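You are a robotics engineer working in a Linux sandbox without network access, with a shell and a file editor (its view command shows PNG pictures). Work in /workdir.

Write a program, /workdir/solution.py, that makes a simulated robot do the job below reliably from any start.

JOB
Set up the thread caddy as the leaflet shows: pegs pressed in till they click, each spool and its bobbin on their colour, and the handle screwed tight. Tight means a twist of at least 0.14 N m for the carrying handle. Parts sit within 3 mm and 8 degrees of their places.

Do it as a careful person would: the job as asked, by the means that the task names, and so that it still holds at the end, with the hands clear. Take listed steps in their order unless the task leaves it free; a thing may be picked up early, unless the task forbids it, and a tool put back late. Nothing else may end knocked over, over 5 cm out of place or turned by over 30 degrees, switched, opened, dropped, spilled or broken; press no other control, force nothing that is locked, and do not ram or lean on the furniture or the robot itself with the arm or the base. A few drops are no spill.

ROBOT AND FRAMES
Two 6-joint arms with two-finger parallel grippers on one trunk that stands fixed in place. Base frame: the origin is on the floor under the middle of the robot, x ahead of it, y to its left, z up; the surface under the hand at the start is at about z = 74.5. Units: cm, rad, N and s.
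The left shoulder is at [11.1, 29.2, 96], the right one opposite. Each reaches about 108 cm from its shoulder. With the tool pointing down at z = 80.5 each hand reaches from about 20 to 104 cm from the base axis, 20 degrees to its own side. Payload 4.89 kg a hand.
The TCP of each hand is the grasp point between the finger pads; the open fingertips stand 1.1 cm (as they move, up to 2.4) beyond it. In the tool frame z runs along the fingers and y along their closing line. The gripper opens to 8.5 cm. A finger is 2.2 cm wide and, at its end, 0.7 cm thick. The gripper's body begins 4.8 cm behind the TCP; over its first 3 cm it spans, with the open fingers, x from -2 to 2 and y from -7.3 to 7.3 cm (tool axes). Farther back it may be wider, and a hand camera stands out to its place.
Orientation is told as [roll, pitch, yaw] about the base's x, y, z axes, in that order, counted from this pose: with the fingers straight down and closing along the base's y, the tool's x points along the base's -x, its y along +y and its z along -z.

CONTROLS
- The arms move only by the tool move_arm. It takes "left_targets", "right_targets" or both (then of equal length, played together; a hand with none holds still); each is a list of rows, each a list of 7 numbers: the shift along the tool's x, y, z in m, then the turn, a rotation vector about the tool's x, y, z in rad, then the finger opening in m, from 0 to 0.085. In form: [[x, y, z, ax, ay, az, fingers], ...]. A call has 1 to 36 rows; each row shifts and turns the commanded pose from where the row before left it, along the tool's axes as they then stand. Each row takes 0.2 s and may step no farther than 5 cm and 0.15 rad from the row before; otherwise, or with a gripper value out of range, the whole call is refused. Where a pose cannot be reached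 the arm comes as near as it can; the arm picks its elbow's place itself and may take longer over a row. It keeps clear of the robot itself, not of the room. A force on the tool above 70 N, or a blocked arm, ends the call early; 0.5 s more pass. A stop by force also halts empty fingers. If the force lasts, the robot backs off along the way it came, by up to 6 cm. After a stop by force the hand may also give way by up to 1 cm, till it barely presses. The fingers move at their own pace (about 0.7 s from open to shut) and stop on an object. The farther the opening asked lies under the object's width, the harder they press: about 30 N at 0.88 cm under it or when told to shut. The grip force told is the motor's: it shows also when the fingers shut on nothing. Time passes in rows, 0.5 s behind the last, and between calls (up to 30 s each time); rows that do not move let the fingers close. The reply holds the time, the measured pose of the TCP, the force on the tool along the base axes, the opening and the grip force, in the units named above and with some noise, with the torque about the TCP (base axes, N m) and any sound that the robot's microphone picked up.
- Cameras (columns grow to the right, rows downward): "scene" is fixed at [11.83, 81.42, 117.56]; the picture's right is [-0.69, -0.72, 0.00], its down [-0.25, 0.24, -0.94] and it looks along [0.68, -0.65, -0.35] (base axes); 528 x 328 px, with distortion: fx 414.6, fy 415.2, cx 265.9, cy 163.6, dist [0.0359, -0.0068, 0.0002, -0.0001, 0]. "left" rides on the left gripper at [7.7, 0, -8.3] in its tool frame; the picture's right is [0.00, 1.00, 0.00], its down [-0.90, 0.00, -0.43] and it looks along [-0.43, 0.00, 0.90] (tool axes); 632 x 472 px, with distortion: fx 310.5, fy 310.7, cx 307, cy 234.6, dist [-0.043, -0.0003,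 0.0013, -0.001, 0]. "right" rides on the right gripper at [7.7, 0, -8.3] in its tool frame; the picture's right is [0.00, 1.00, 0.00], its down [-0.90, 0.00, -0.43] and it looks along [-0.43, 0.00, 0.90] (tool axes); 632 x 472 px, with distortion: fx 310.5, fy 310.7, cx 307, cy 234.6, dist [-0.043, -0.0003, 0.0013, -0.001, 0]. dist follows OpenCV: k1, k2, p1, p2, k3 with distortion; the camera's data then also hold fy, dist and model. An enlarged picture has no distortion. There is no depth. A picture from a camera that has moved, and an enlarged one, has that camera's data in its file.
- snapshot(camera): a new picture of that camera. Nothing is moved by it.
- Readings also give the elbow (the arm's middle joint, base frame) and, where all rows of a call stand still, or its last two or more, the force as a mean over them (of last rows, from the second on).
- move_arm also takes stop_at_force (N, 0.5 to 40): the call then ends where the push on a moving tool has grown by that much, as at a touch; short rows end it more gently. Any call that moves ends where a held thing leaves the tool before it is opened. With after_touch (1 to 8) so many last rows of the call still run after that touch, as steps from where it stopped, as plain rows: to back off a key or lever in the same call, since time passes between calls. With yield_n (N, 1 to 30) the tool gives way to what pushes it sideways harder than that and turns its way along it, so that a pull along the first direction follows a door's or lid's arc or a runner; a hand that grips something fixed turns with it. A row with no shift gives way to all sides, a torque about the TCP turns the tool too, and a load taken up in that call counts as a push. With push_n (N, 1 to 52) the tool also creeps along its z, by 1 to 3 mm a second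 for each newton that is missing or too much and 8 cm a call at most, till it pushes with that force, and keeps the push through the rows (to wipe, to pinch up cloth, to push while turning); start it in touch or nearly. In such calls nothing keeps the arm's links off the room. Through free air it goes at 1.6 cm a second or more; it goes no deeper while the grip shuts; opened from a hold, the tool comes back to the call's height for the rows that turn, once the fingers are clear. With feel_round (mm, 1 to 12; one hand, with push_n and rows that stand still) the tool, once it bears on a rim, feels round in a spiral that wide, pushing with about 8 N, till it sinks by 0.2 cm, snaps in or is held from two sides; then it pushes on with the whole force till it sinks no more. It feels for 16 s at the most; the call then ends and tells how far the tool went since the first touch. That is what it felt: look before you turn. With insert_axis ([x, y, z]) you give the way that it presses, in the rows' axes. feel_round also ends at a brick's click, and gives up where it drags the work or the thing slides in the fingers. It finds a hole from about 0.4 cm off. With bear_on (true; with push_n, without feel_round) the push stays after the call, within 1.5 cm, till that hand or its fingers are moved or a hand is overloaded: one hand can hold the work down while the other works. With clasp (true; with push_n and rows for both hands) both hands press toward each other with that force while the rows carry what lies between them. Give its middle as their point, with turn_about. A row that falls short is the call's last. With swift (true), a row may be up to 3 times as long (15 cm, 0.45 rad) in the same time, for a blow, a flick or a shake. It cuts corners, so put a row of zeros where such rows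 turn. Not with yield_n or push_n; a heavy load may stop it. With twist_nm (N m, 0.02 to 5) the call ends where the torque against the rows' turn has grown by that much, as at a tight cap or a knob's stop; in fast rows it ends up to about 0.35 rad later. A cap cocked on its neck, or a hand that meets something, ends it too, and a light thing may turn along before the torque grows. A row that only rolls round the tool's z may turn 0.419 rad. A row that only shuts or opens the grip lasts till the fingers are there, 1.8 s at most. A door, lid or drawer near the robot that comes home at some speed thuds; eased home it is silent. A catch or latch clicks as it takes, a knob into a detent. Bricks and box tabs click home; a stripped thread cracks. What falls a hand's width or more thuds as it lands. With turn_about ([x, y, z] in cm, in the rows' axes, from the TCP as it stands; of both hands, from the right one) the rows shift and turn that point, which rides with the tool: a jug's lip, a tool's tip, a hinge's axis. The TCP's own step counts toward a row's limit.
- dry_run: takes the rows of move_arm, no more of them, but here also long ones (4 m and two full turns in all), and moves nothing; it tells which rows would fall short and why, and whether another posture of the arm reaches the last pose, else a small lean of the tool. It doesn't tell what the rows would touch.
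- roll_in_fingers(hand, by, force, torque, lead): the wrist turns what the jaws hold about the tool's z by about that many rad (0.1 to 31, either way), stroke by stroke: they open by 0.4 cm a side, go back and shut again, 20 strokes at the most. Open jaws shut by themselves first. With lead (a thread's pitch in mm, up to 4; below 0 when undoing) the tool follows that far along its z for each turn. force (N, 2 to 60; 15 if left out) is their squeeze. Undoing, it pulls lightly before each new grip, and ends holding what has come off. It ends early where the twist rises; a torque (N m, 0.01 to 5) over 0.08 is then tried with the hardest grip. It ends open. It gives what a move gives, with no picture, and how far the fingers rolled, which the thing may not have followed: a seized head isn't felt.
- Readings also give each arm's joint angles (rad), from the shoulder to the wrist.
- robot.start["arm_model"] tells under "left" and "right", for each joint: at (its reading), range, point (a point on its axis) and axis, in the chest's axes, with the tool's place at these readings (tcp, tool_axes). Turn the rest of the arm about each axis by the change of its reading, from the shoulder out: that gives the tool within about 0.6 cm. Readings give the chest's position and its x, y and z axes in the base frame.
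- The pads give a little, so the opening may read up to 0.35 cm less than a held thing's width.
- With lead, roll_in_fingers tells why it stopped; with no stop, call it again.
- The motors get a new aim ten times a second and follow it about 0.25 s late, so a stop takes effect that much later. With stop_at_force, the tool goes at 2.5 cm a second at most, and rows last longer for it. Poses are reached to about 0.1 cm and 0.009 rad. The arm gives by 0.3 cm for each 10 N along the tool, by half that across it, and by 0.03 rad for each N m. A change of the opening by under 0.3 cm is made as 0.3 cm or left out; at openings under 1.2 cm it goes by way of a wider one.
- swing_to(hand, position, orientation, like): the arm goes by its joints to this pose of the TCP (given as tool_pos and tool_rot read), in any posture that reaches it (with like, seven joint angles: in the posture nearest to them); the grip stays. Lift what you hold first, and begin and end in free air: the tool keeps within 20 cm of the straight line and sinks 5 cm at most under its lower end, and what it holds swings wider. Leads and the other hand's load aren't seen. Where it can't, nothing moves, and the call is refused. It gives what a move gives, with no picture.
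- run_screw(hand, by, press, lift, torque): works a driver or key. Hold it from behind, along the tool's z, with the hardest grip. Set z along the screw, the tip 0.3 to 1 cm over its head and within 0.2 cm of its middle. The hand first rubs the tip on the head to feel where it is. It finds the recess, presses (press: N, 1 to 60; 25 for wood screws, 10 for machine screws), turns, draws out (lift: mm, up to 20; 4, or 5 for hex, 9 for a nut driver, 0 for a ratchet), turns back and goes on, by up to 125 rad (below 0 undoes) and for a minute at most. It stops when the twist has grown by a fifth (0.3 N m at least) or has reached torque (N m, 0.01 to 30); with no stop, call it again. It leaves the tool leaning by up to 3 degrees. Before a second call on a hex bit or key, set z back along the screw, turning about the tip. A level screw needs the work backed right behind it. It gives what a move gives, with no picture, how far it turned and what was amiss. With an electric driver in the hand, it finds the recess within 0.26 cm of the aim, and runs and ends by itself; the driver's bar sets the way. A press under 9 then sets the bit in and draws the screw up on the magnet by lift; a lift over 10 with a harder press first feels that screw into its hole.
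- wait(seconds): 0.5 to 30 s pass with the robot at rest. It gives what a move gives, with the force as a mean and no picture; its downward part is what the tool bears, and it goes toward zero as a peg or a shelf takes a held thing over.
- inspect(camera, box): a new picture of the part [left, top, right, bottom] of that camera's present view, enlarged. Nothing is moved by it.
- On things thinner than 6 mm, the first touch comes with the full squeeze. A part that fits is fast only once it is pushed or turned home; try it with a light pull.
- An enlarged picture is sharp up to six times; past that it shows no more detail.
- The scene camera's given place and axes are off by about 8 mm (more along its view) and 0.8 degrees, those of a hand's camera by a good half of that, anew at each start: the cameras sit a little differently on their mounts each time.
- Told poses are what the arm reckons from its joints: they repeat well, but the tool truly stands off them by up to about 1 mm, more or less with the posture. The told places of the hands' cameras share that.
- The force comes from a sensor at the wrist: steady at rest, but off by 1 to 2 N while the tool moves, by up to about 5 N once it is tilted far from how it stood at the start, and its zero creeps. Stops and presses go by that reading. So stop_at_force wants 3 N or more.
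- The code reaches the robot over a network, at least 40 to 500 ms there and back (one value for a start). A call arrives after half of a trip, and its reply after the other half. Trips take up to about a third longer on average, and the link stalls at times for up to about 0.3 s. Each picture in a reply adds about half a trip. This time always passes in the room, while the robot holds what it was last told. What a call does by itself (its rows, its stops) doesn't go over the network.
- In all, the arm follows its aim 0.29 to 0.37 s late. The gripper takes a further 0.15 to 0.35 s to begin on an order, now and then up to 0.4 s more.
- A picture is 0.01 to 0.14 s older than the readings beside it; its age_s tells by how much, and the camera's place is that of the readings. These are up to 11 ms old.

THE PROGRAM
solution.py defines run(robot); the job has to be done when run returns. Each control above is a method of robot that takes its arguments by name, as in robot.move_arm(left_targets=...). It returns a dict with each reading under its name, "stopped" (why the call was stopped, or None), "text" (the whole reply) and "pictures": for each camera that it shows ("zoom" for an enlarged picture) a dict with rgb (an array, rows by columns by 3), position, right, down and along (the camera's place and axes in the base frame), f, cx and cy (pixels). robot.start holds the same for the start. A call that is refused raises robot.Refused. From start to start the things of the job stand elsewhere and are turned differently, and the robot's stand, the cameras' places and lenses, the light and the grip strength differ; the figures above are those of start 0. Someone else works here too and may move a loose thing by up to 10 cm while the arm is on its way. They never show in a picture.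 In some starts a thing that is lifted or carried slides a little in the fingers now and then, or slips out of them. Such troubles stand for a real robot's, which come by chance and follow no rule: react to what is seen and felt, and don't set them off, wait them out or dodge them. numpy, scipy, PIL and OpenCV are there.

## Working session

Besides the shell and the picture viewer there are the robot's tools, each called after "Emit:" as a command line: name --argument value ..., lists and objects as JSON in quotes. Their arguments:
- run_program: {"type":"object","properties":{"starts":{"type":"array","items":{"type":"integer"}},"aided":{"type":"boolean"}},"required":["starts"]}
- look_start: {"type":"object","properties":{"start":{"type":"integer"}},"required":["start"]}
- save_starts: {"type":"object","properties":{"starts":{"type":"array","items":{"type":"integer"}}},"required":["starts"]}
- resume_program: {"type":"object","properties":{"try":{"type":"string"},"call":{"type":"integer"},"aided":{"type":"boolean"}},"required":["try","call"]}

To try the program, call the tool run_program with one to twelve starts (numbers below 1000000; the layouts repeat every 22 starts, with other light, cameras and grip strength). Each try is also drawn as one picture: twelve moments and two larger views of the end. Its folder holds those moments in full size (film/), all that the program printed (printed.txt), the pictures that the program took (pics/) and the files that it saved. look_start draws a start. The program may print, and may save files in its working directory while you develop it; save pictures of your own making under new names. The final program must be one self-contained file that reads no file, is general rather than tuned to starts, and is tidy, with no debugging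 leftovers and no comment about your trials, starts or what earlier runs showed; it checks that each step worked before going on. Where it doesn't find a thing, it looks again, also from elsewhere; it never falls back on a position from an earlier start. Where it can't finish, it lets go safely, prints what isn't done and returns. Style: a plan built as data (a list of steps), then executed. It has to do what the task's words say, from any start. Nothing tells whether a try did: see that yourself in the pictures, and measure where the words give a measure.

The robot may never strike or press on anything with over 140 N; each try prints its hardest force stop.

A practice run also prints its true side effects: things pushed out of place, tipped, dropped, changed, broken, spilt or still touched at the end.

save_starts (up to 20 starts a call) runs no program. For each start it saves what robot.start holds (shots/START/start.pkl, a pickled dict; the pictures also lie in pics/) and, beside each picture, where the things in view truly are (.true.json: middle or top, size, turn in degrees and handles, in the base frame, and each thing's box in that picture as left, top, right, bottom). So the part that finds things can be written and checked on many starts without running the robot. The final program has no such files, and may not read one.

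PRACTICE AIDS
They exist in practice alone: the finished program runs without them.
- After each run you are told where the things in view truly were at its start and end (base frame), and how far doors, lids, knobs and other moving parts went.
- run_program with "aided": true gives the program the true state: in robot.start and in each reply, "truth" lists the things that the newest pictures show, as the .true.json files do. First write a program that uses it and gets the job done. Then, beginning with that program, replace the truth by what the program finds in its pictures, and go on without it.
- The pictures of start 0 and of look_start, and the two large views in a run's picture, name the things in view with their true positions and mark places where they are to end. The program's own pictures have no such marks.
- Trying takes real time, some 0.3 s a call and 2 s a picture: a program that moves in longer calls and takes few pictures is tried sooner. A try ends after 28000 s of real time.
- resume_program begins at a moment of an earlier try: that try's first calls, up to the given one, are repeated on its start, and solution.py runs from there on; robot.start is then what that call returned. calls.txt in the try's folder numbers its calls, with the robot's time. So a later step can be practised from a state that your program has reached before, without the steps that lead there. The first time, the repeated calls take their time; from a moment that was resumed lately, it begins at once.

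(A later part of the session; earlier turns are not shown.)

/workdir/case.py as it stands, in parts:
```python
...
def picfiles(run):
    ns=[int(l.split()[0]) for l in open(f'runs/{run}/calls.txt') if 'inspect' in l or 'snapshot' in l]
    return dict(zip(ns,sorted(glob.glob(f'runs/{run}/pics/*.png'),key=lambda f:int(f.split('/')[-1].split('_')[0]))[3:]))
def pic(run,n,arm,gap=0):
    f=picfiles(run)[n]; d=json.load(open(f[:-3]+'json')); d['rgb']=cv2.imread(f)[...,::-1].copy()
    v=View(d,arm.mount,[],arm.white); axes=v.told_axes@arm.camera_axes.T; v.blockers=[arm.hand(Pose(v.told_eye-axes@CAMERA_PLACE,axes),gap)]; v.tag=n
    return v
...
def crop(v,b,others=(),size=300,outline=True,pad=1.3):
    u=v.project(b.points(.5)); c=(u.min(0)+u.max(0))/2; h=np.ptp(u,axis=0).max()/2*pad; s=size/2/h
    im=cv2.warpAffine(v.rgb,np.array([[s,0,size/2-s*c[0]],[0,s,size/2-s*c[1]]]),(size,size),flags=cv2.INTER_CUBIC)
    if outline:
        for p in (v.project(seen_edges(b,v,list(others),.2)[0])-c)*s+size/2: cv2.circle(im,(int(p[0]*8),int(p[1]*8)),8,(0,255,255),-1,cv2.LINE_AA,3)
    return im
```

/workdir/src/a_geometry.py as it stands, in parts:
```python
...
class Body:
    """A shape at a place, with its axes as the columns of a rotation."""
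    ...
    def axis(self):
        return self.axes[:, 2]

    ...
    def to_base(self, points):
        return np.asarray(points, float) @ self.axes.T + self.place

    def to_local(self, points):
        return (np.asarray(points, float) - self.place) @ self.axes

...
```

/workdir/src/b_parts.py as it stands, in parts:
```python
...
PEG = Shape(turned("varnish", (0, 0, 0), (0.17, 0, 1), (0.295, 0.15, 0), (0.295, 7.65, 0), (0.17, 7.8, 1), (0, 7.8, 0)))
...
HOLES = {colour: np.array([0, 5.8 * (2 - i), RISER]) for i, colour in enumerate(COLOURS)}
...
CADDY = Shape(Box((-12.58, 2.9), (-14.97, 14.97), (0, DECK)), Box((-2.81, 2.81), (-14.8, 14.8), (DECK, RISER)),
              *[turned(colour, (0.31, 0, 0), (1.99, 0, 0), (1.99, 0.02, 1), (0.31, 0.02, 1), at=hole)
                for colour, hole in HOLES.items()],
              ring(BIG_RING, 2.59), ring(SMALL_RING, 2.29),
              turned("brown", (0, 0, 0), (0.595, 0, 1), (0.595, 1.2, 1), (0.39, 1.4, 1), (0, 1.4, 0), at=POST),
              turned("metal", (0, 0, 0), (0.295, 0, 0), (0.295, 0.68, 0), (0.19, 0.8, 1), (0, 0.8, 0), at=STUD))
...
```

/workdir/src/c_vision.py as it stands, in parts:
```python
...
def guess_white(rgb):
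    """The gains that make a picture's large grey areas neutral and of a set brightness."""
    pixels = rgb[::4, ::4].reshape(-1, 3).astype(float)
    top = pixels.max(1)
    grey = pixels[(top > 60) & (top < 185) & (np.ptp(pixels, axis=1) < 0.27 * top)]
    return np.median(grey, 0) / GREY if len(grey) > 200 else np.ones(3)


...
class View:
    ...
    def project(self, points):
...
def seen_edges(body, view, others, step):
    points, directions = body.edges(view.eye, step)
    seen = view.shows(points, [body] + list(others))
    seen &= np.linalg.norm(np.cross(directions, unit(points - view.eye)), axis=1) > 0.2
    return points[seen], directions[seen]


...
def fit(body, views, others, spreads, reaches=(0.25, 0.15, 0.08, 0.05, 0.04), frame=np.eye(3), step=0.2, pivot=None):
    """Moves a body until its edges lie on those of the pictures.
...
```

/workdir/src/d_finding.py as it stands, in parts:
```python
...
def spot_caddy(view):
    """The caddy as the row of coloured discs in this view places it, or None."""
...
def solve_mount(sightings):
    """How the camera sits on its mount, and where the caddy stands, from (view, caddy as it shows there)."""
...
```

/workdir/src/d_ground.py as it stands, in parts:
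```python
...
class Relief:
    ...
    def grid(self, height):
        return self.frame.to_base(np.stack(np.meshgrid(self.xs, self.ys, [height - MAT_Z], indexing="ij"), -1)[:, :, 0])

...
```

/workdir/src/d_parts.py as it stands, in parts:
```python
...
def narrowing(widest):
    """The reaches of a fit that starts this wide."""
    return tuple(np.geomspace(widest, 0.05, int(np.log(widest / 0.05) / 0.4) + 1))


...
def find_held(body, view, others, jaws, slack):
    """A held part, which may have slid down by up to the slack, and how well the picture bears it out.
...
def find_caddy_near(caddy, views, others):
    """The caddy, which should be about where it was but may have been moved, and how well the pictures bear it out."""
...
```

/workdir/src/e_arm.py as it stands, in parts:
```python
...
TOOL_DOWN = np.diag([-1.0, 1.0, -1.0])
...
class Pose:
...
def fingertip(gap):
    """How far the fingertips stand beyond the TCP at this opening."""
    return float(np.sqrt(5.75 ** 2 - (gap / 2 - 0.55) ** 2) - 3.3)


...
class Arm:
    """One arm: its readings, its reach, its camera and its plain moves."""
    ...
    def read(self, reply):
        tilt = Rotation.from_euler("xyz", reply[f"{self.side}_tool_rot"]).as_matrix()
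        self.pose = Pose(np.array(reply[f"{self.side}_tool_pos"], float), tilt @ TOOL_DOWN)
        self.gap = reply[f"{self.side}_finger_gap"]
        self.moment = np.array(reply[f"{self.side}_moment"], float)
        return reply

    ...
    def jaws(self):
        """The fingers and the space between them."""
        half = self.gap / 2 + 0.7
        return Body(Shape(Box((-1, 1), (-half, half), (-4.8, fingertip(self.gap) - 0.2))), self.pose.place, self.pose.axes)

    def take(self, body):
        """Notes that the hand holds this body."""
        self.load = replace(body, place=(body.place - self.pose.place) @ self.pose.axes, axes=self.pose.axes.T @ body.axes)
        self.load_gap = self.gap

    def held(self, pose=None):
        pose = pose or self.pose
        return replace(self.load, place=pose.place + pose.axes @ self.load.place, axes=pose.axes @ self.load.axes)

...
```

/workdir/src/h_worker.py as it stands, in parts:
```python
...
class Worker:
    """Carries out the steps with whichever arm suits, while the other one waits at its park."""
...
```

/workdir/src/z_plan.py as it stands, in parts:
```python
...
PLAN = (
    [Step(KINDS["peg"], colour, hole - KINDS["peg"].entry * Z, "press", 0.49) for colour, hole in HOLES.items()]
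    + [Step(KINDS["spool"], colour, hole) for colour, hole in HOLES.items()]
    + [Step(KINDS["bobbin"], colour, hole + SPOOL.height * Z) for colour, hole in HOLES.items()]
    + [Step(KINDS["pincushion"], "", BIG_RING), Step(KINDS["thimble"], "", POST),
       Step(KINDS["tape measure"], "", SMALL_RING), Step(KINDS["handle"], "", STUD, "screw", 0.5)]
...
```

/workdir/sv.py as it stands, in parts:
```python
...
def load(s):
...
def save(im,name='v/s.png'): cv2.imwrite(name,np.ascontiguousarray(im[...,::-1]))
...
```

View /workdir/v/s.png

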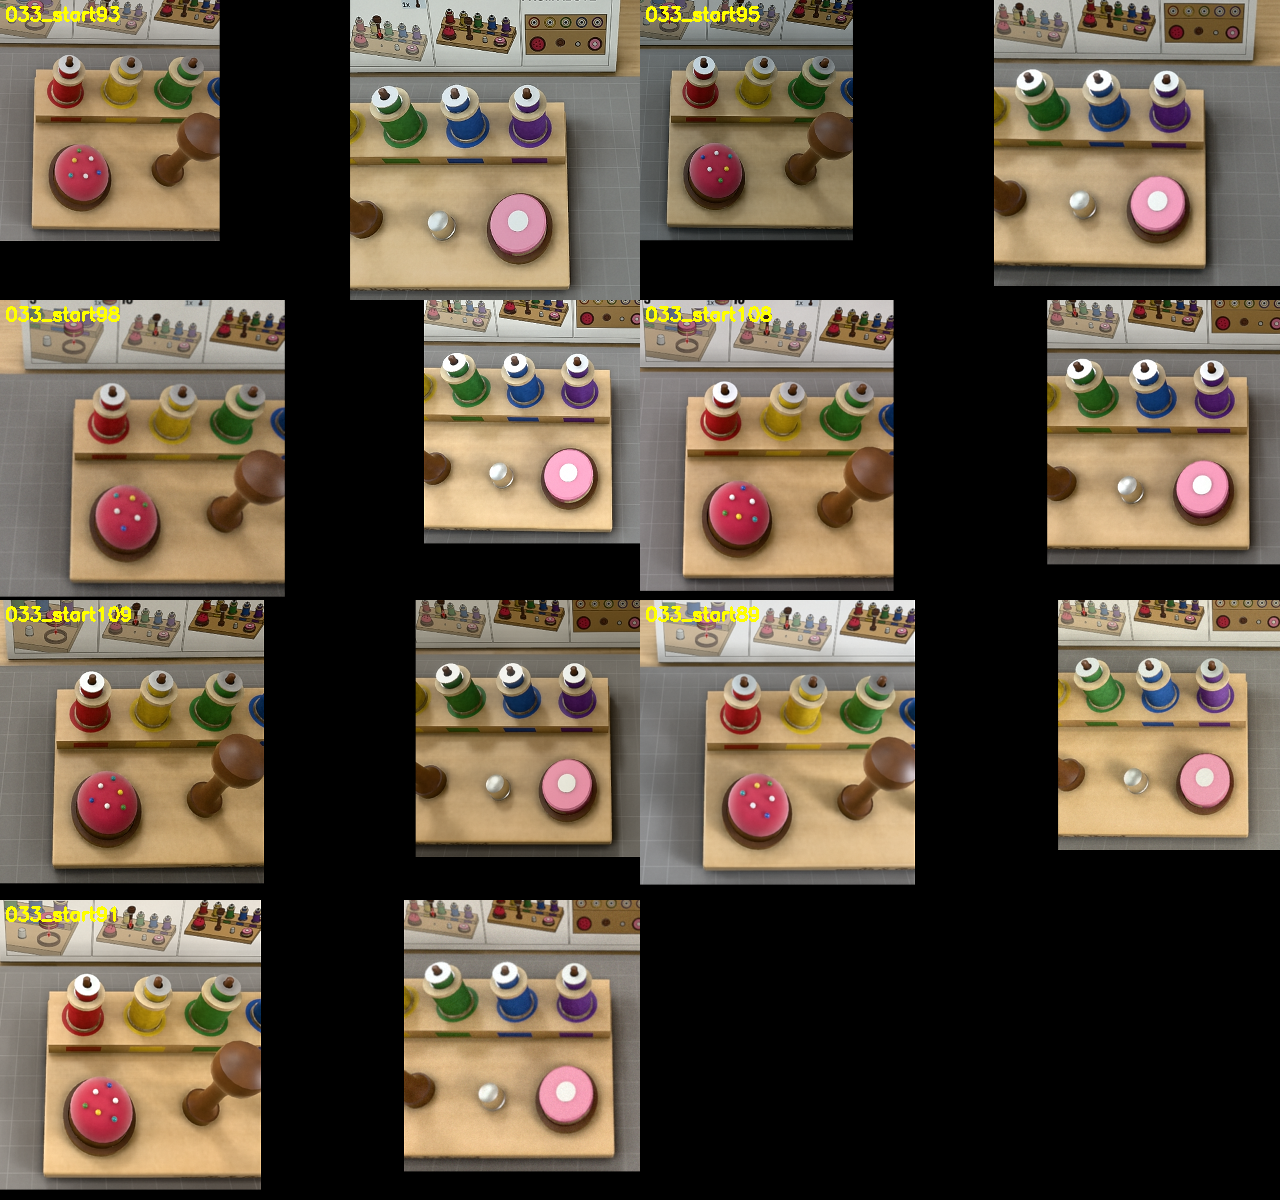

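View /workdir/runs/033_start91/film.png

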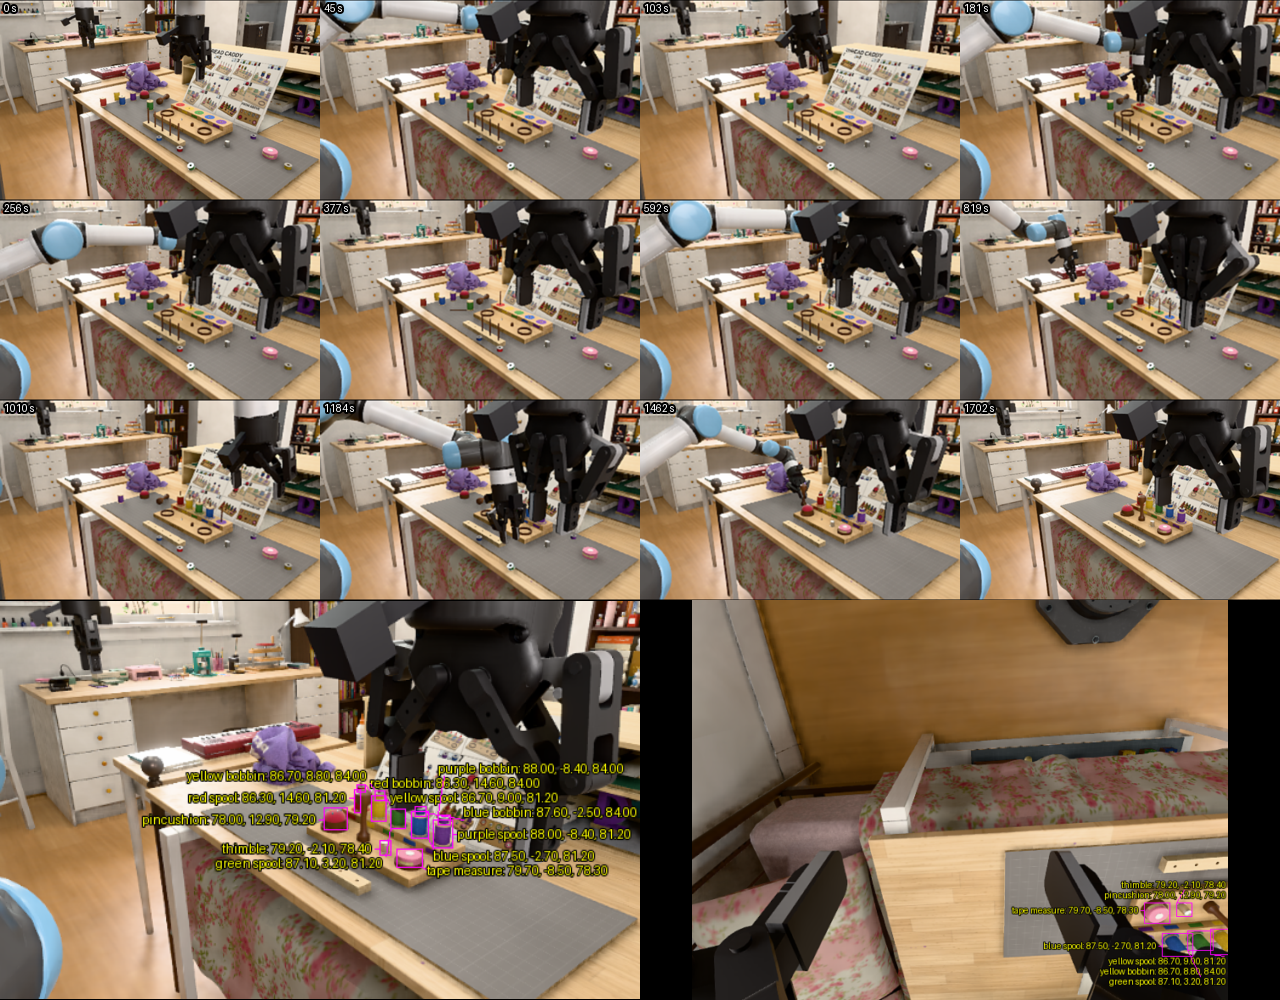

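```bash
cd /workdir && export OMP_NUM_THREADS=1 OPENBLAS_NUM_THREADS=1 && awk '$2>185 && $2<360{printf "%s:%s%s ", $1, $2, substr($4,1,1)}' runs/033_start91/calls.txt; cat > t26.py <<'E'
from case import *
r,a,b=sys.argv[1],float(sys.argv[2]),float(sys.argv[3]); F=picfiles(r); T={int(l.split()[0]):float(l.split()[1]) for l in open(f'runs/{r}/calls.txt')}
ims=[]
for n,f in F.items():
    if a<T[n]<b:
        im=cv2.resize(cv2.imread(f)[...,::-1],(316,236),interpolation=cv2.INTER_AREA); cv2.putText(im,f'{n} {T[n]:.0f}s',(5,20),0,.6,(255,255,0),2); ims.append(im)
save(grid(ims[:20],4))
E
python t26.py 033_start91 185 360
```

```text
88:186.1m 89:189.6m 90:191.7m 91:193.1m 92:194.2m 93:197.0m 94:197.2i 95:201.3m 96:201.6i 97:204.8m 98:205.1i 99:209.1m 100:209.3i 101:211.4m 102:213.1m 103:215.7m 104:216.0i 105:219.5m 106:219.7i 107:221.6m 108:223.3m 109:224.8m 110:226.7m 111:226.9i 112:229.4m 113:231.7m 114:232.7m 115:233.0i 116:235.2m 117:236.6m 118:237.7m 119:237.9i 120:240.3m 121:241.8m 122:242.8m 123:243.1i 124:245.5m 125:247.0m 126:248.0m 127:248.3i 128:250.8m 129:252.2m 130:253.2m 131:253.5i 132:256.0m 133:257.4m 134:258.5m 135:258.7i 136:261.1m 137:262.6m 138:263.6m 139:263.9i 140:266.3m 141:267.7m 142:268.7m 143:269.0i 144:271.3m 145:272.8m 146:273.8m 147:274.1i 148:276.4m 149:277.9m 150:278.9m 151:282.0m 152:290.2m 153:291.7m 154:293.2m 155:295.0m 156:296.7m 157:300.1m 158:300.3i 159:300.7i 160:303.1m 161:303.3i 162:303.7i 163:306.5m 164:306.7i 165:307.1i 166:309.5m 167:309.7i 168:310.1i 169:313.4m 170:317.7m 171:317.9i 172:318.3i 173:320.7m 174:321.0i 175:321.3i 176:324.1m 177:324.4i 178:324.7i 179:327.1m 180:327.3i 181:327.7i 182:354.7m 183:358.4m 184:358.7i 
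```

View /workdir/v/s.png

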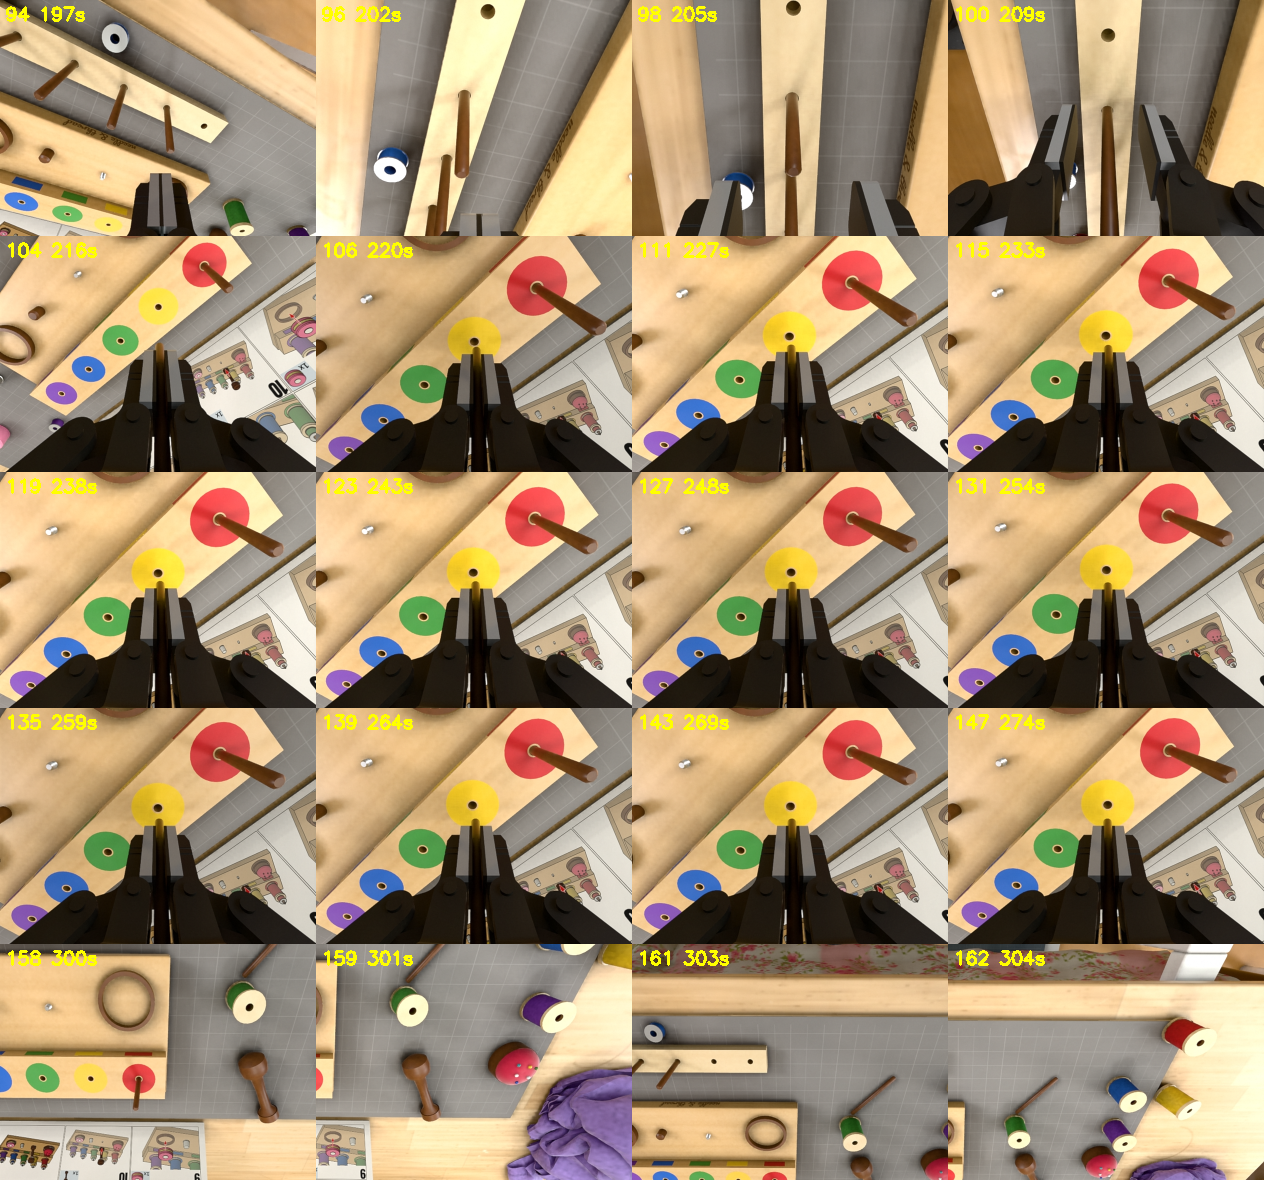

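```bash
cd /workdir && export OMP_NUM_THREADS=1 OPENBLAS_NUM_THREADS=1 && cat > t27.py <<'E'
from case import *
r='033_start91'; F=picfiles(r); print([n for n in F if n<150])
w=Worker(FakeRobot,PLAN); arm=w.arms[0]
st=json.load(open(glob.glob(f'runs/{r}/pics/*0_left.json')[0]))
snaps=[int(l.split()[0]) for l in open(f'runs/{r}/calls.txt') if 'snapshot' in l]; print(snaps)
V=[pic(r,n,arm,8.5) for n in snaps[4:8]]
arm.white=np.median([guess_white(v.rgb) for v in V],0)
for v in V: v.white=arm.white
arm.mount,caddy,err=solve_mount([(v,spot_caddy(v)) for v in V]); print(arm.mount.round(3),caddy.place,err)
ims=[]
ns=[n for n in F if 75<n<90][-2:]+[104,106,111,115,119,123,147]
for n in ns:
    v=pic(r,n,arm,.55); H=v.blockers[0]; c,s=find_caddy_near(caddy,[v],[]); hole=c.to_base(HOLES['red' if n<90 else 'yellow'])
    tip=H.to_base([0,0,fingertip(.55)]); print(n,'tool z',H.axes[:,2],'tip-hole',tip-hole,'hole in tool',H.to_local(hole),'caddy',c.place,round(s,2))
    u=v.project(tip-1*Z); k=2.8
    im=cv2.warpAffine(v.rgb,np.array([[k,0,125-k*u[0]],[0,k,200-k*u[1]]]),(250,400),flags=cv2.INTER_CUBIC); cv2.putText(im,str(n),(5,20),0,.6,(0,255,255),2); ims.append(im)
save(grid(ims,5)); pickle.dump((arm.mount,arm.white,caddy.place,caddy.axes),open('data/c91.pkl','wb'))
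E
python t27.py
```

```text
[4, 7, 9, 11, 13, 17, 19, 21, 23, 26, 28, 30, 32, 35, 37, 39, 41, 43, 44, 46, 47, 49, 50, 52, 53, 56, 57, 59, 60, 62, 63, 65, 66, 69, 71, 73, 75, 79, 81, 94, 96, 98, 100, 104, 106, 111, 115, 119, 123, 127, 131, 135, 139, 143, 147]
[4, 7, 9, 11, 13, 17, 19, 21, 23, 26, 28, 30, 32, 35, 37, 39, 41]Traceback (most recent call last):
  File "/workdir/t27.py", line 9, in <module>
    arm.mount,caddy,err=solve_mount([(v,spot_caddy(v)) for v in V]); print(arm.mount.round(3),caddy.place,err)
                        ~~~~~~~~~~~^^^^^^^^^^^^^^^^^^^^^^^^^^^^^^^^
  File "built", line 663, in solve_mount
AttributeError: 'NoneType' object has no attribute 'to_base'
```

View /workdir/v/s.png

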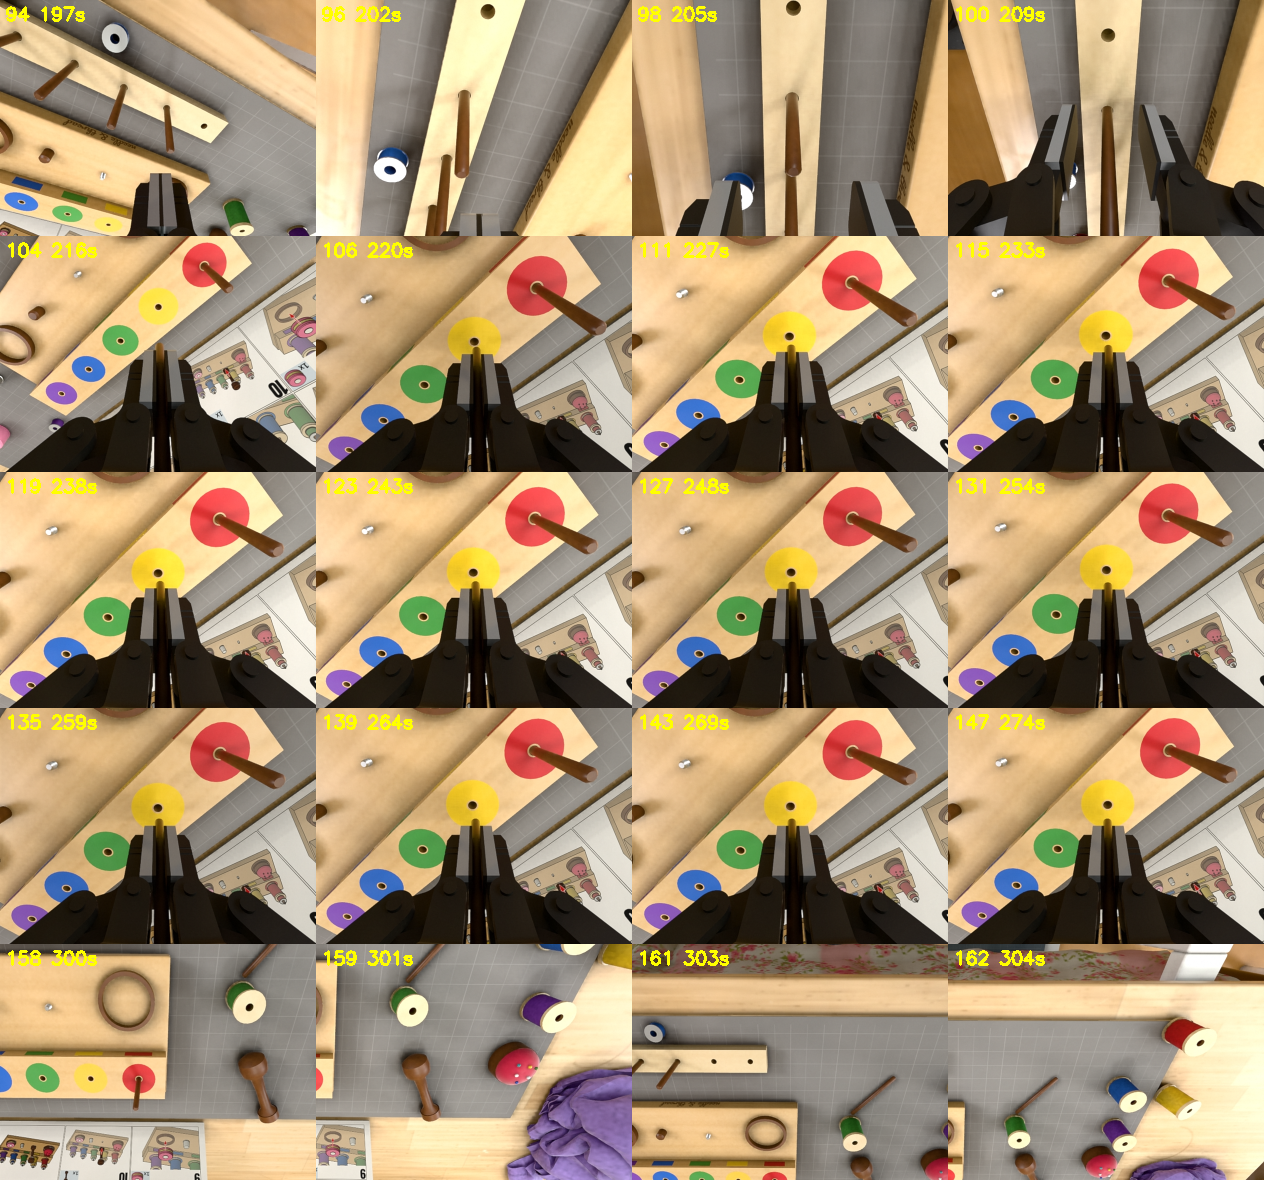

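```bash
cd /workdir && export OMP_NUM_THREADS=1 OPENBLAS_NUM_THREADS=1 && for d in runs/02[2-8]* runs/033*; do echo -n "${d#runs/}:$(grep -c snapshot $d/calls.txt) "; done; echo; cat > t28.py <<'E'
from case import *
r=sys.argv[1]; F=picfiles(r); w=Worker(FakeRobot,PLAN); ims=[]
snaps=[int(l.split()[0]) for l in open(f'runs/{r}/calls.txt') if 'snapshot' in l]; snaps=snaps[len(snaps)%4:]
for k in range(0,len(snaps),4):
    arm=w.arms['right' in F[snaps[k]]]; arm.mount=np.zeros(6)
    V=[pic(r,n,arm,8.5) for n in snaps[k:k+4]]
    white=np.median([guess_white(v.rgb) for v in V],0)
    for v in V: v.white=white
    S=[(v,spot_caddy(v)) for v in V]; ok=[s for s in S if s[1]]
    print(arm.side,white,[bool(s[1]) for s in S],ok and solve_mount(ok)[2])
    for v,s in S:
        im=v.rgb.copy()
        if s:
            for p in v.project(seen_edges(s,v,[],.4)[0]): cv2.circle(im,(int(p[0]),int(p[1])),1,(0,255,255),-1)
        ims.append(im)
save(grid(ims,4,316))
E
python t28.py 033_start91
```

```text
022_start22:8 022_start38:8 022_start42:8 022_start43:8 022_start45:8 022_start46:8 022_start47:8 022_start52:8 023_start0:8 023_start16:8 023_start5:8 023_start9:8 024_start2:8 024_start6:8 024_start7:8 024_start9:8 025_start66:8 025_start68:8 025_start70:8 025_start71: 025_start72:8 025_start73: 025_start75:8 025_start76: 025_start77:8 025_start79:8 026_start46:8 027_start80:8 027_start81:8 027_start82:8 027_start83:8 027_start84:8 027_start85:8 027_start90:8 027_start92:8 028_start10:8 028_start12:8 028_start20:8 028_start21:8 028_start5:8 028_start7:8 033_start108:8 033_start109:8 033_start89:8 033_start91:17 033_start93:8 033_start95:8 033_start98:8 
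right [1.15 1.1  1.04] [True, True, True, True] 0.022153529464831394
left [1.3  1.25 1.18] [True, True, False, True] 0.17774453210932728
left [1.3  1.25 1.2 ] [True, True, True, True] 0.07905485859747376
left [1.29 1.23 1.17] [True, True, True, True] 0.015296200535597724grep: runs/025_start71/calls.txt: No such file or directory
grep: runs/025_start73/calls.txt: No such file or directory
grep: runs/025_start76/calls.txt: No such file or directory
```

View /workdir/v/s.png

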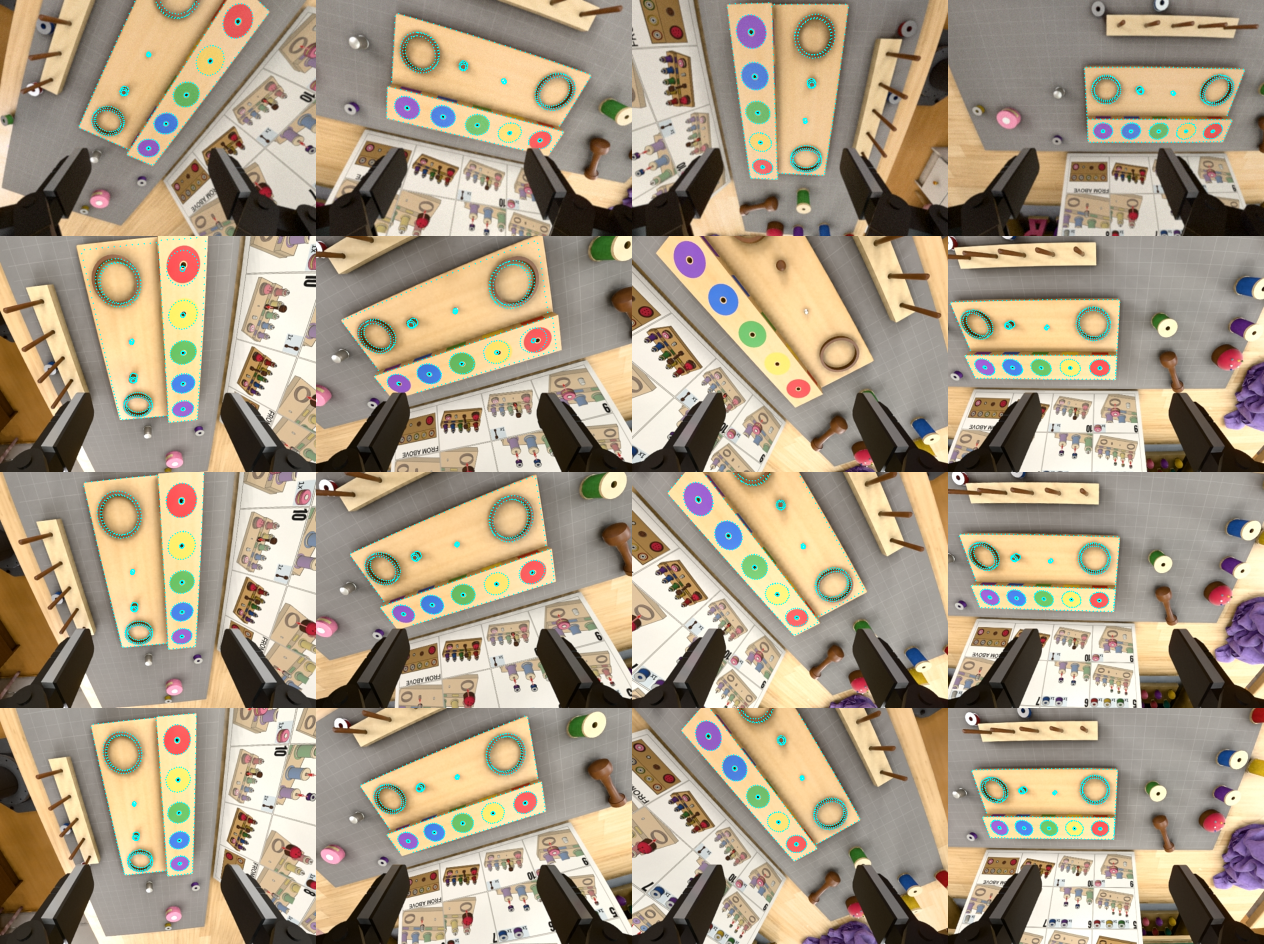

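```bash
cd /workdir && export OMP_NUM_THREADS=1 OPENBLAS_NUM_THREADS=1; sed -i 's/snaps\[4:8\]/snaps[-4:]/' t27.py && python t27.py; grep -h mount runs/0[12]*/log.txt | sed 's/.*\(left\|right\) \[\([^]]*\)\].*/\2/' | python -c "
import sys,numpy as np
A=np.unique(np.array([[float(x) for x in l.split()] for l in sys.stdin]),axis=0); print(len(A),A.std(0).round(3),abs(A).max(0))"
```

```text
[4, 7, 9, 11, 13, 17, 19, 21, 23, 26, 28, 30, 32, 35, 37, 39, 41, 43, 44, 46, 47, 49, 50, 52, 53, 56, 57, 59, 60, 62, 63, 65, 66, 69, 71, 73, 75, 79, 81, 94, 96, 98, 100, 104, 106, 111, 115, 119, 123, 127, 131, 135, 139, 143, 147]
[4, 7, 9, 11, 13, 17, 19, 21, 23, 26, 28, 30, 32, 35, 37, 39, 41]
[-0.06 -0.39  1.77 -0.01 -0.   -0.01] [87.15  3.15 75.2 ] 0.015296200535597724
79 tool z [-0.  0. -1.] tip-hole [ 0.06 -0.1   8.66] hole in tool [ 0.07  0.08 11.11] caddy [87.17  3.16 75.2 ] 0.94
81 tool z [-0.01  0.01 -1.  ] tip-hole [-0.14 -0.07  3.16] hole in tool [-0.15  0.08  5.6 ] caddy [87.17  3.15 75.2 ] 0.89
104 tool z [-0. -0. -1.] tip-hole [-0.13  0.03  8.68] hole in tool [-0.1   0.1  11.12] caddy [87.19  3.13 75.2 ] 0.93
106 tool z [-0.04  0.05 -1.  ] tip-hole [ 0.12 -0.14  2.76] hole in tool [ 0.01 -0.01  5.21] caddy [87.22  3.19 75.2 ] 0.79
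111 tool z [-0.04  0.04 -1.  ] tip-hole [ 0.15 -0.17  3.1 ] hole in tool [0.03 0.02 5.55] caddy [87.17  3.18 75.2 ] 0.82
115 tool z [-0.05  0.06 -1.  ] tip-hole [ 0.31 -0.29  3.  ] hole in tool [ 0.19 -0.02  5.47] caddy [87.19  3.18 75.2 ] 0.83
119 tool z [-0.06  0.07 -1.  ] tip-hole [ 0.18 -0.2   3.11] hole in tool [-0.01  0.    5.57] caddy [87.22  3.18 75.2 ] 0.82
123 tool z [-0.07  0.06 -1.  ] tip-hole [ 0.29 -0.24  3.1 ] hole in tool [ 0.07 -0.01  5.57] caddy [87.18  3.18 75.2 ] 0.82
147 tool z [-0.06  0.05 -1.  ] tip-hole [ 0.47 -0.62  3.09] hole in tool [0.52 0.16 5.59] caddy [87.18  3.17 75.2 ] 0.82
127 [0.312 0.241 0.536 0.005 0.006 0.006] [0.85 0.75 1.42 0.01 0.02 0.01]
```

View /workdir/v/s.png

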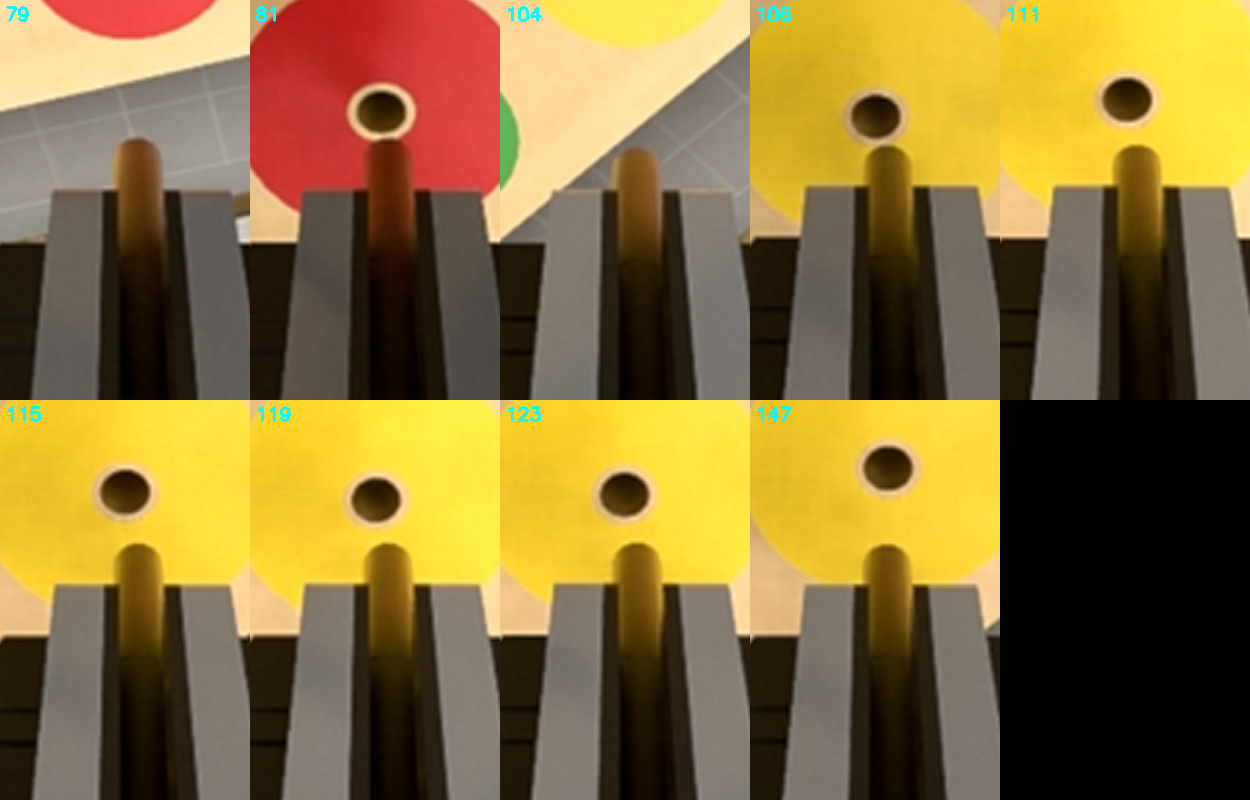

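```bash
cd /workdir && export OMP_NUM_THREADS=1 OPENBLAS_NUM_THREADS=1 && cat > t29.py <<'E'
from case import *
np.set_printoptions(precision=3)
r='033_start91'; w=Worker(FakeRobot,PLAN); arm=w.arms[0]; arm.mount,arm.white,p,a=pickle.load(open('data/c91.pkl','rb')); caddy=Body(CADDY,p,a); ims=[]
for ns in ([79,81],[104,106,111,115]):
    load=Body(PEG,np.array([0,0,fingertip(.6)+2.2]),TOOL_DOWN)
    for n in ns:
        v=pic(r,n,arm,.55); H=v.blockers[0]; arm.pose=Pose(H.place,H.axes); arm.gap=.55; arm.load=load; b=arm.held(); J=arm.jaws()
        st=fit(b,[v],[caddy],(0.08, 0.05, 0.04, 0.006, 0.012, 0.001), narrowing(0.2), J.axes)
        h,s=find_held(b,v,[caddy],J,5 if n in(79,104) else .6); arm.take(h); load=arm.load
        print(n,'steady',H.to_local(st[0].place),st[0].axis@H.axes,round(st[1],2),'| chosen',load.place,load.axis,round(s,2))
        if n in (79,104,106):
            for o in (0,1):
                im=crop(v,h,size=760,outline=o,pad=1.05)[:,280:480]; ims.append((255*(im/255.)**.5).astype(np.uint8))
save(grid(ims,6))
E
python t29.py
```

```text
79 steady [-0.12   0.034  4.626] [ 0.008  0.003 -1.   ] 0.63 | chosen [-0.12   0.034  4.626] [ 0.008  0.003 -1.   ] 0.63
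81 steady [-0.128  0.032  4.621] [ 0.008  0.003 -1.   ] 0.64 | chosen [-0.128  0.032  4.621] [ 0.008  0.003 -1.   ] 0.64
104 steady [-0.107  0.034  4.624] [ 0.006  0.002 -1.   ] 0.69 | chosen [0.087 0.037 4.138] [-0.006  0.003 -1.   ] 0.79
106 steady [0.074 0.039 4.131] [-0.005  0.002 -1.   ] 0.73 | chosen [0.074 0.039 4.131] [-0.005  0.002 -1.   ] 0.73
111 steady [0.07  0.033 4.122] [-0.005  0.005 -1.   ] 0.74 | chosen [0.07  0.033 4.122] [-0.005  0.005 -1.   ] 0.74
115 steady [0.072 0.041 4.117] [-0.005  0.002 -1.   ] 0.74 | chosen [0.072 0.041 4.117] [-0.005  0.002 -1.   ] 0.74
```

View /workdir/v/s.png

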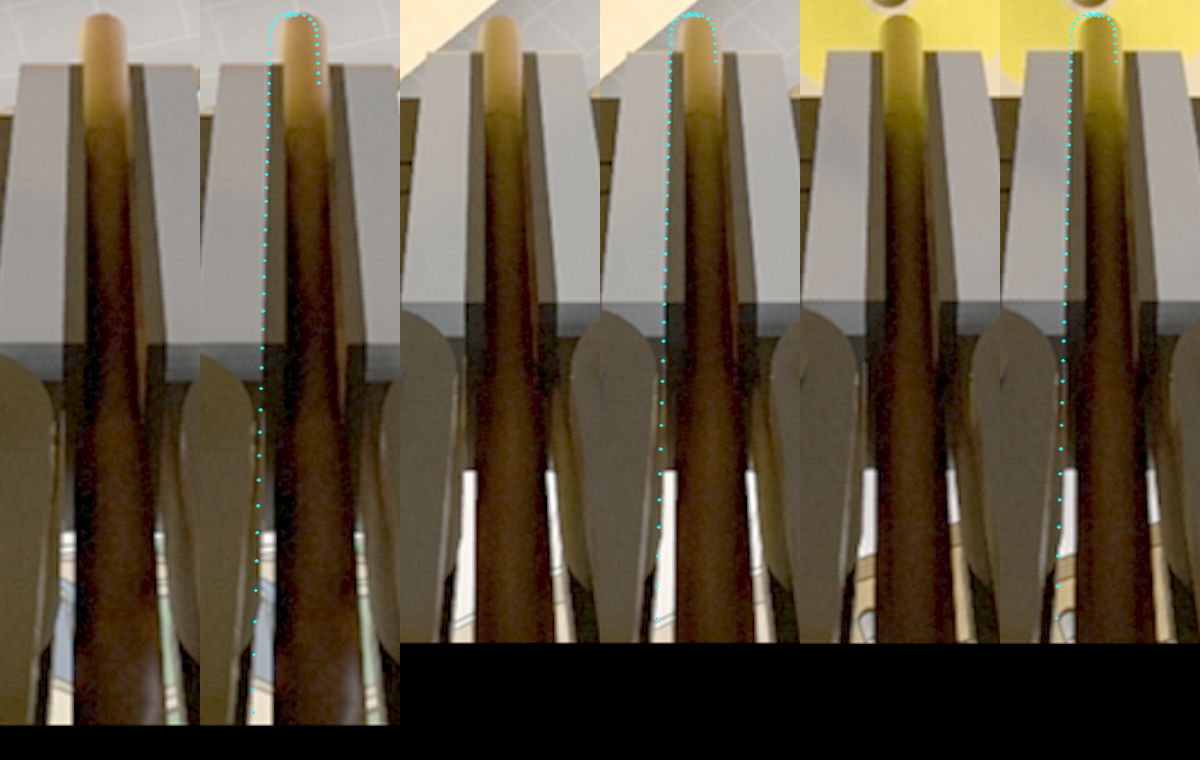

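```bash
cd /workdir && export OMP_NUM_THREADS=1 OPENBLAS_NUM_THREADS=1 && cat > t30.py <<'E'
from case import *
np.set_printoptions(precision=3)
for s in (0,1,2,3,9):
    st=pickle.load(open(f'shots/{s}/start.pkl','rb'))
    class R: start=st
    a=Arm(R,'left'); print(s,(a.camera.told_eye-a.pose.place)@a.pose.axes,a.camera_axes[:,2],a.camera.focal,a.camera.centre)
print(open(glob.glob('runs/033_start91/pics/*0_left.json')[0]).read()[:600])
print(open(sorted(glob.glob('runs/033_start91/pics/*_left.json'))[0]).read()[:600])
E
python t30.py
```

```text
0 [ 7.71 -0.12 -8.26] [-0.431 -0.001  0.902] [310.5 310.7] [307.  234.6]
1 [ 7.68  -0.113 -8.27 ] [-0.431 -0.     0.902] [310.5 310.7] [307.  234.6]
2 [ 7.574 -0.1   -7.995] [-0.43   0.001  0.903] [310.5 310.7] [307.  234.6]
3 [ 7.72 -0.13 -8.29] [-0.432  0.001  0.902] [310.5 310.7] [307.  234.6]
9 [ 7.72  -0.145 -8.31 ] [-0.432  0.001  0.902] [310.5 310.7] [307.  234.6]
{"position": [48.23, 40.31, 113.26], "right": [0.0001, 1.0, 0.0014], "down": [0.9027, -0.0007, 0.4304], "along": [0.4304, 0.0012, -0.9027], "f": 310.5, "cx": 307.0, "cy": 234.6, "fy": 310.7, "dist": [-0.043, -0.0003, 0.0013, -0.001, 0], "model": "radial", "age_s": 0.024}
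{"position": [48.23, 40.31, 113.26], "right": [0.0001, 1.0, 0.0014], "down": [0.9027, -0.0007, 0.4304], "along": [0.4304, 0.0012, -0.9027], "f": 310.5, "cx": 307.0, "cy": 234.6, "fy": 310.7, "dist": [-0.043, -0.0003, 0.0013, -0.001, 0], "model": "radial", "age_s": 0.024}
```

Emit:
save_starts --starts '[91]'

```text
shots/91: start.pkl, pics/000_scene.true.json, pics/000_right.true.json, pics/000_left.true.json
```

```bash
cd /workdir && export OMP_NUM_THREADS=1 OPENBLAS_NUM_THREADS=1 && cat > t30.py <<'E'
from case import *
for s in list(range(24))+[91]:
    st=pickle.load(open(f'shots/{s}/start.pkl','rb'))
    class R: start=st
    print(s,*[(a.camera.told_eye-a.pose.place)@a.pose.axes for a in (Arm(R,'left'),Arm(R,'right'))], *[l[l.index('mount')+6:l.index(']')+1] for f in glob.glob(f'runs/0[12]*_start{s}/log.txt')[:1] for l in open(f) if 'mount' in l][::-1])
E
python t30.py
```

```text
0 [ 7.71 -0.12 -8.26] [ 7.71  0.1  -8.38] left [ 0.53 -0.25 -0.38 -0.   -0.01  0.  ] right [-0.4   0.08 -0.35 -0.01  0.01  0.  ]
1 [ 7.68 -0.11 -8.27] [ 7.76  0.07 -8.4 ] left [ 0.29  0.1  -0.63 -0.    0.01  0.  ] right [-0.27 -0.2   1.07  0.   -0.   -0.  ]
2 [ 7.57 -0.1  -8.  ] [ 7.7   0.07 -8.39] left [ 0.19 -0.25 -1.35 -0.01 -0.    0.01] right [-0.13 -0.23  1.03  0.   -0.   -0.01]
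3 [ 7.72 -0.13 -8.29] [ 7.73  0.09 -8.4 ] left [ 0.21  0.26  0.46  0.01 -0.01 -0.01] right [0.01 0.46 0.54 0.   0.   0.  ]
4 [ 7.7  -0.11 -8.3 ] [ 7.73  0.1  -8.42]
5 [ 7.69 -0.09 -8.27] [ 7.74  0.09 -8.4 ] left [ 0.36  0.02  0.44 -0.    0.    0.  ] right [ 0.25  0.04  0.55 -0.    0.01  0.01]
6 [ 7.72 -0.1  -8.29] [ 7.75  0.09 -8.37] left [ 0.09  0.61  0.86  0.01 -0.    0.01] right [-0.28 -0.18 -0.09 -0.   -0.01  0.01]
7 [ 7.69 -0.09 -8.31] [ 7.73  0.07 -8.38] left [-0.04  0.24 -0.2   0.    0.    0.01] right [-0.24 -0.24  0.8   0.    0.    0.  ]
8 [ 7.69 -0.1  -8.29] [ 7.73  0.05 -8.39] left [-0.2  -0.13 -0.33  0.   -0.01 -0.  ] right [ 0.37  0.17  0.14 -0.01  0.    0.  ]
9 [ 7.72 -0.15 -8.31] [ 7.74  0.06 -8.38] left [ 0.16  0.12  0.56 -0.   -0.    0.  ] right [ 0.15  0.27  0.37 -0.01 -0.01  0.01]
10 [ 7.7  -0.16 -8.25] [ 7.73  0.06 -8.4 ] left [ 0.26  0.1   0.3  -0.   -0.01 -0.  ] right [-0.51  0.26 -0.49 -0.   -0.    0.01]
11 [ 7.7  -0.1  -8.27] [ 7.75  0.11 -8.43]
12 [ 7.74 -0.1  -8.28] [ 7.74  0.06 -8.44] left [ 0.17 -0.38  0.44  0.    0.   -0.  ] right [-0.51 -0.36  0.68 -0.    0.    0.  ]
13 [ 7.7  -0.1  -8.25] [ 7.72  0.07 -8.38]
14 [ 7.73 -0.11 -8.29] [ 7.72  0.09 -8.38]
15 [ 7.71 -0.09 -8.26] [ 7.74  0.07 -8.4 ]
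16 [ 7.69 -0.12 -8.24] [ 7.72  0.08 -8.38] left [ 0.49  0.01  0.45  0.   -0.    0.01] right [-0.37  0.05 -1.04 -0.   -0.    0.01]
17 [ 7.74 -0.12 -8.29] [ 7.75  0.08 -8.4 ]
18 [ 7.68 -0.11 -8.27] [ 7.74  0.05 -8.41]
19 [ 7.7  -0.12 -8.31] [ 7.76  0.1  -8.42]
20 [ 7.72 -0.12 -8.31] [ 7.73  0.05 -8.39] left [-0.    0.04  0.76 -0.01  0.    0.01] right [-0.1   0.27  0.39 -0.    0.01 -0.  ]
21 [ 7.69 -0.11 -8.29] [ 7.74  0.1  -8.38] left [-0.03  0.05 -0.12 -0.01 -0.01 -0.01] right [ 0.04 -0.15  0.34 -0.01 -0.    0.  ]
22 [ 7.71 -0.12 -8.27] [ 7.75  0.09 -8.38] left [ 0.45 -0.01  0.27  0.   -0.    0.  ] right [ 0.03  0.12 -0.   -0.01  0.01  0.  ]
23 [ 7.69 -0.12 -8.27] [ 7.75  0.07 -8.39] left [ 0.39  0.24  0.78 -0.   -0.    0.  ] right [-0.08 -0.06 -0.27 -0.    0.02 -0.01]
91 [ 7.69 -0.11 -8.31] [ 7.74  0.09 -8.4 ]
```

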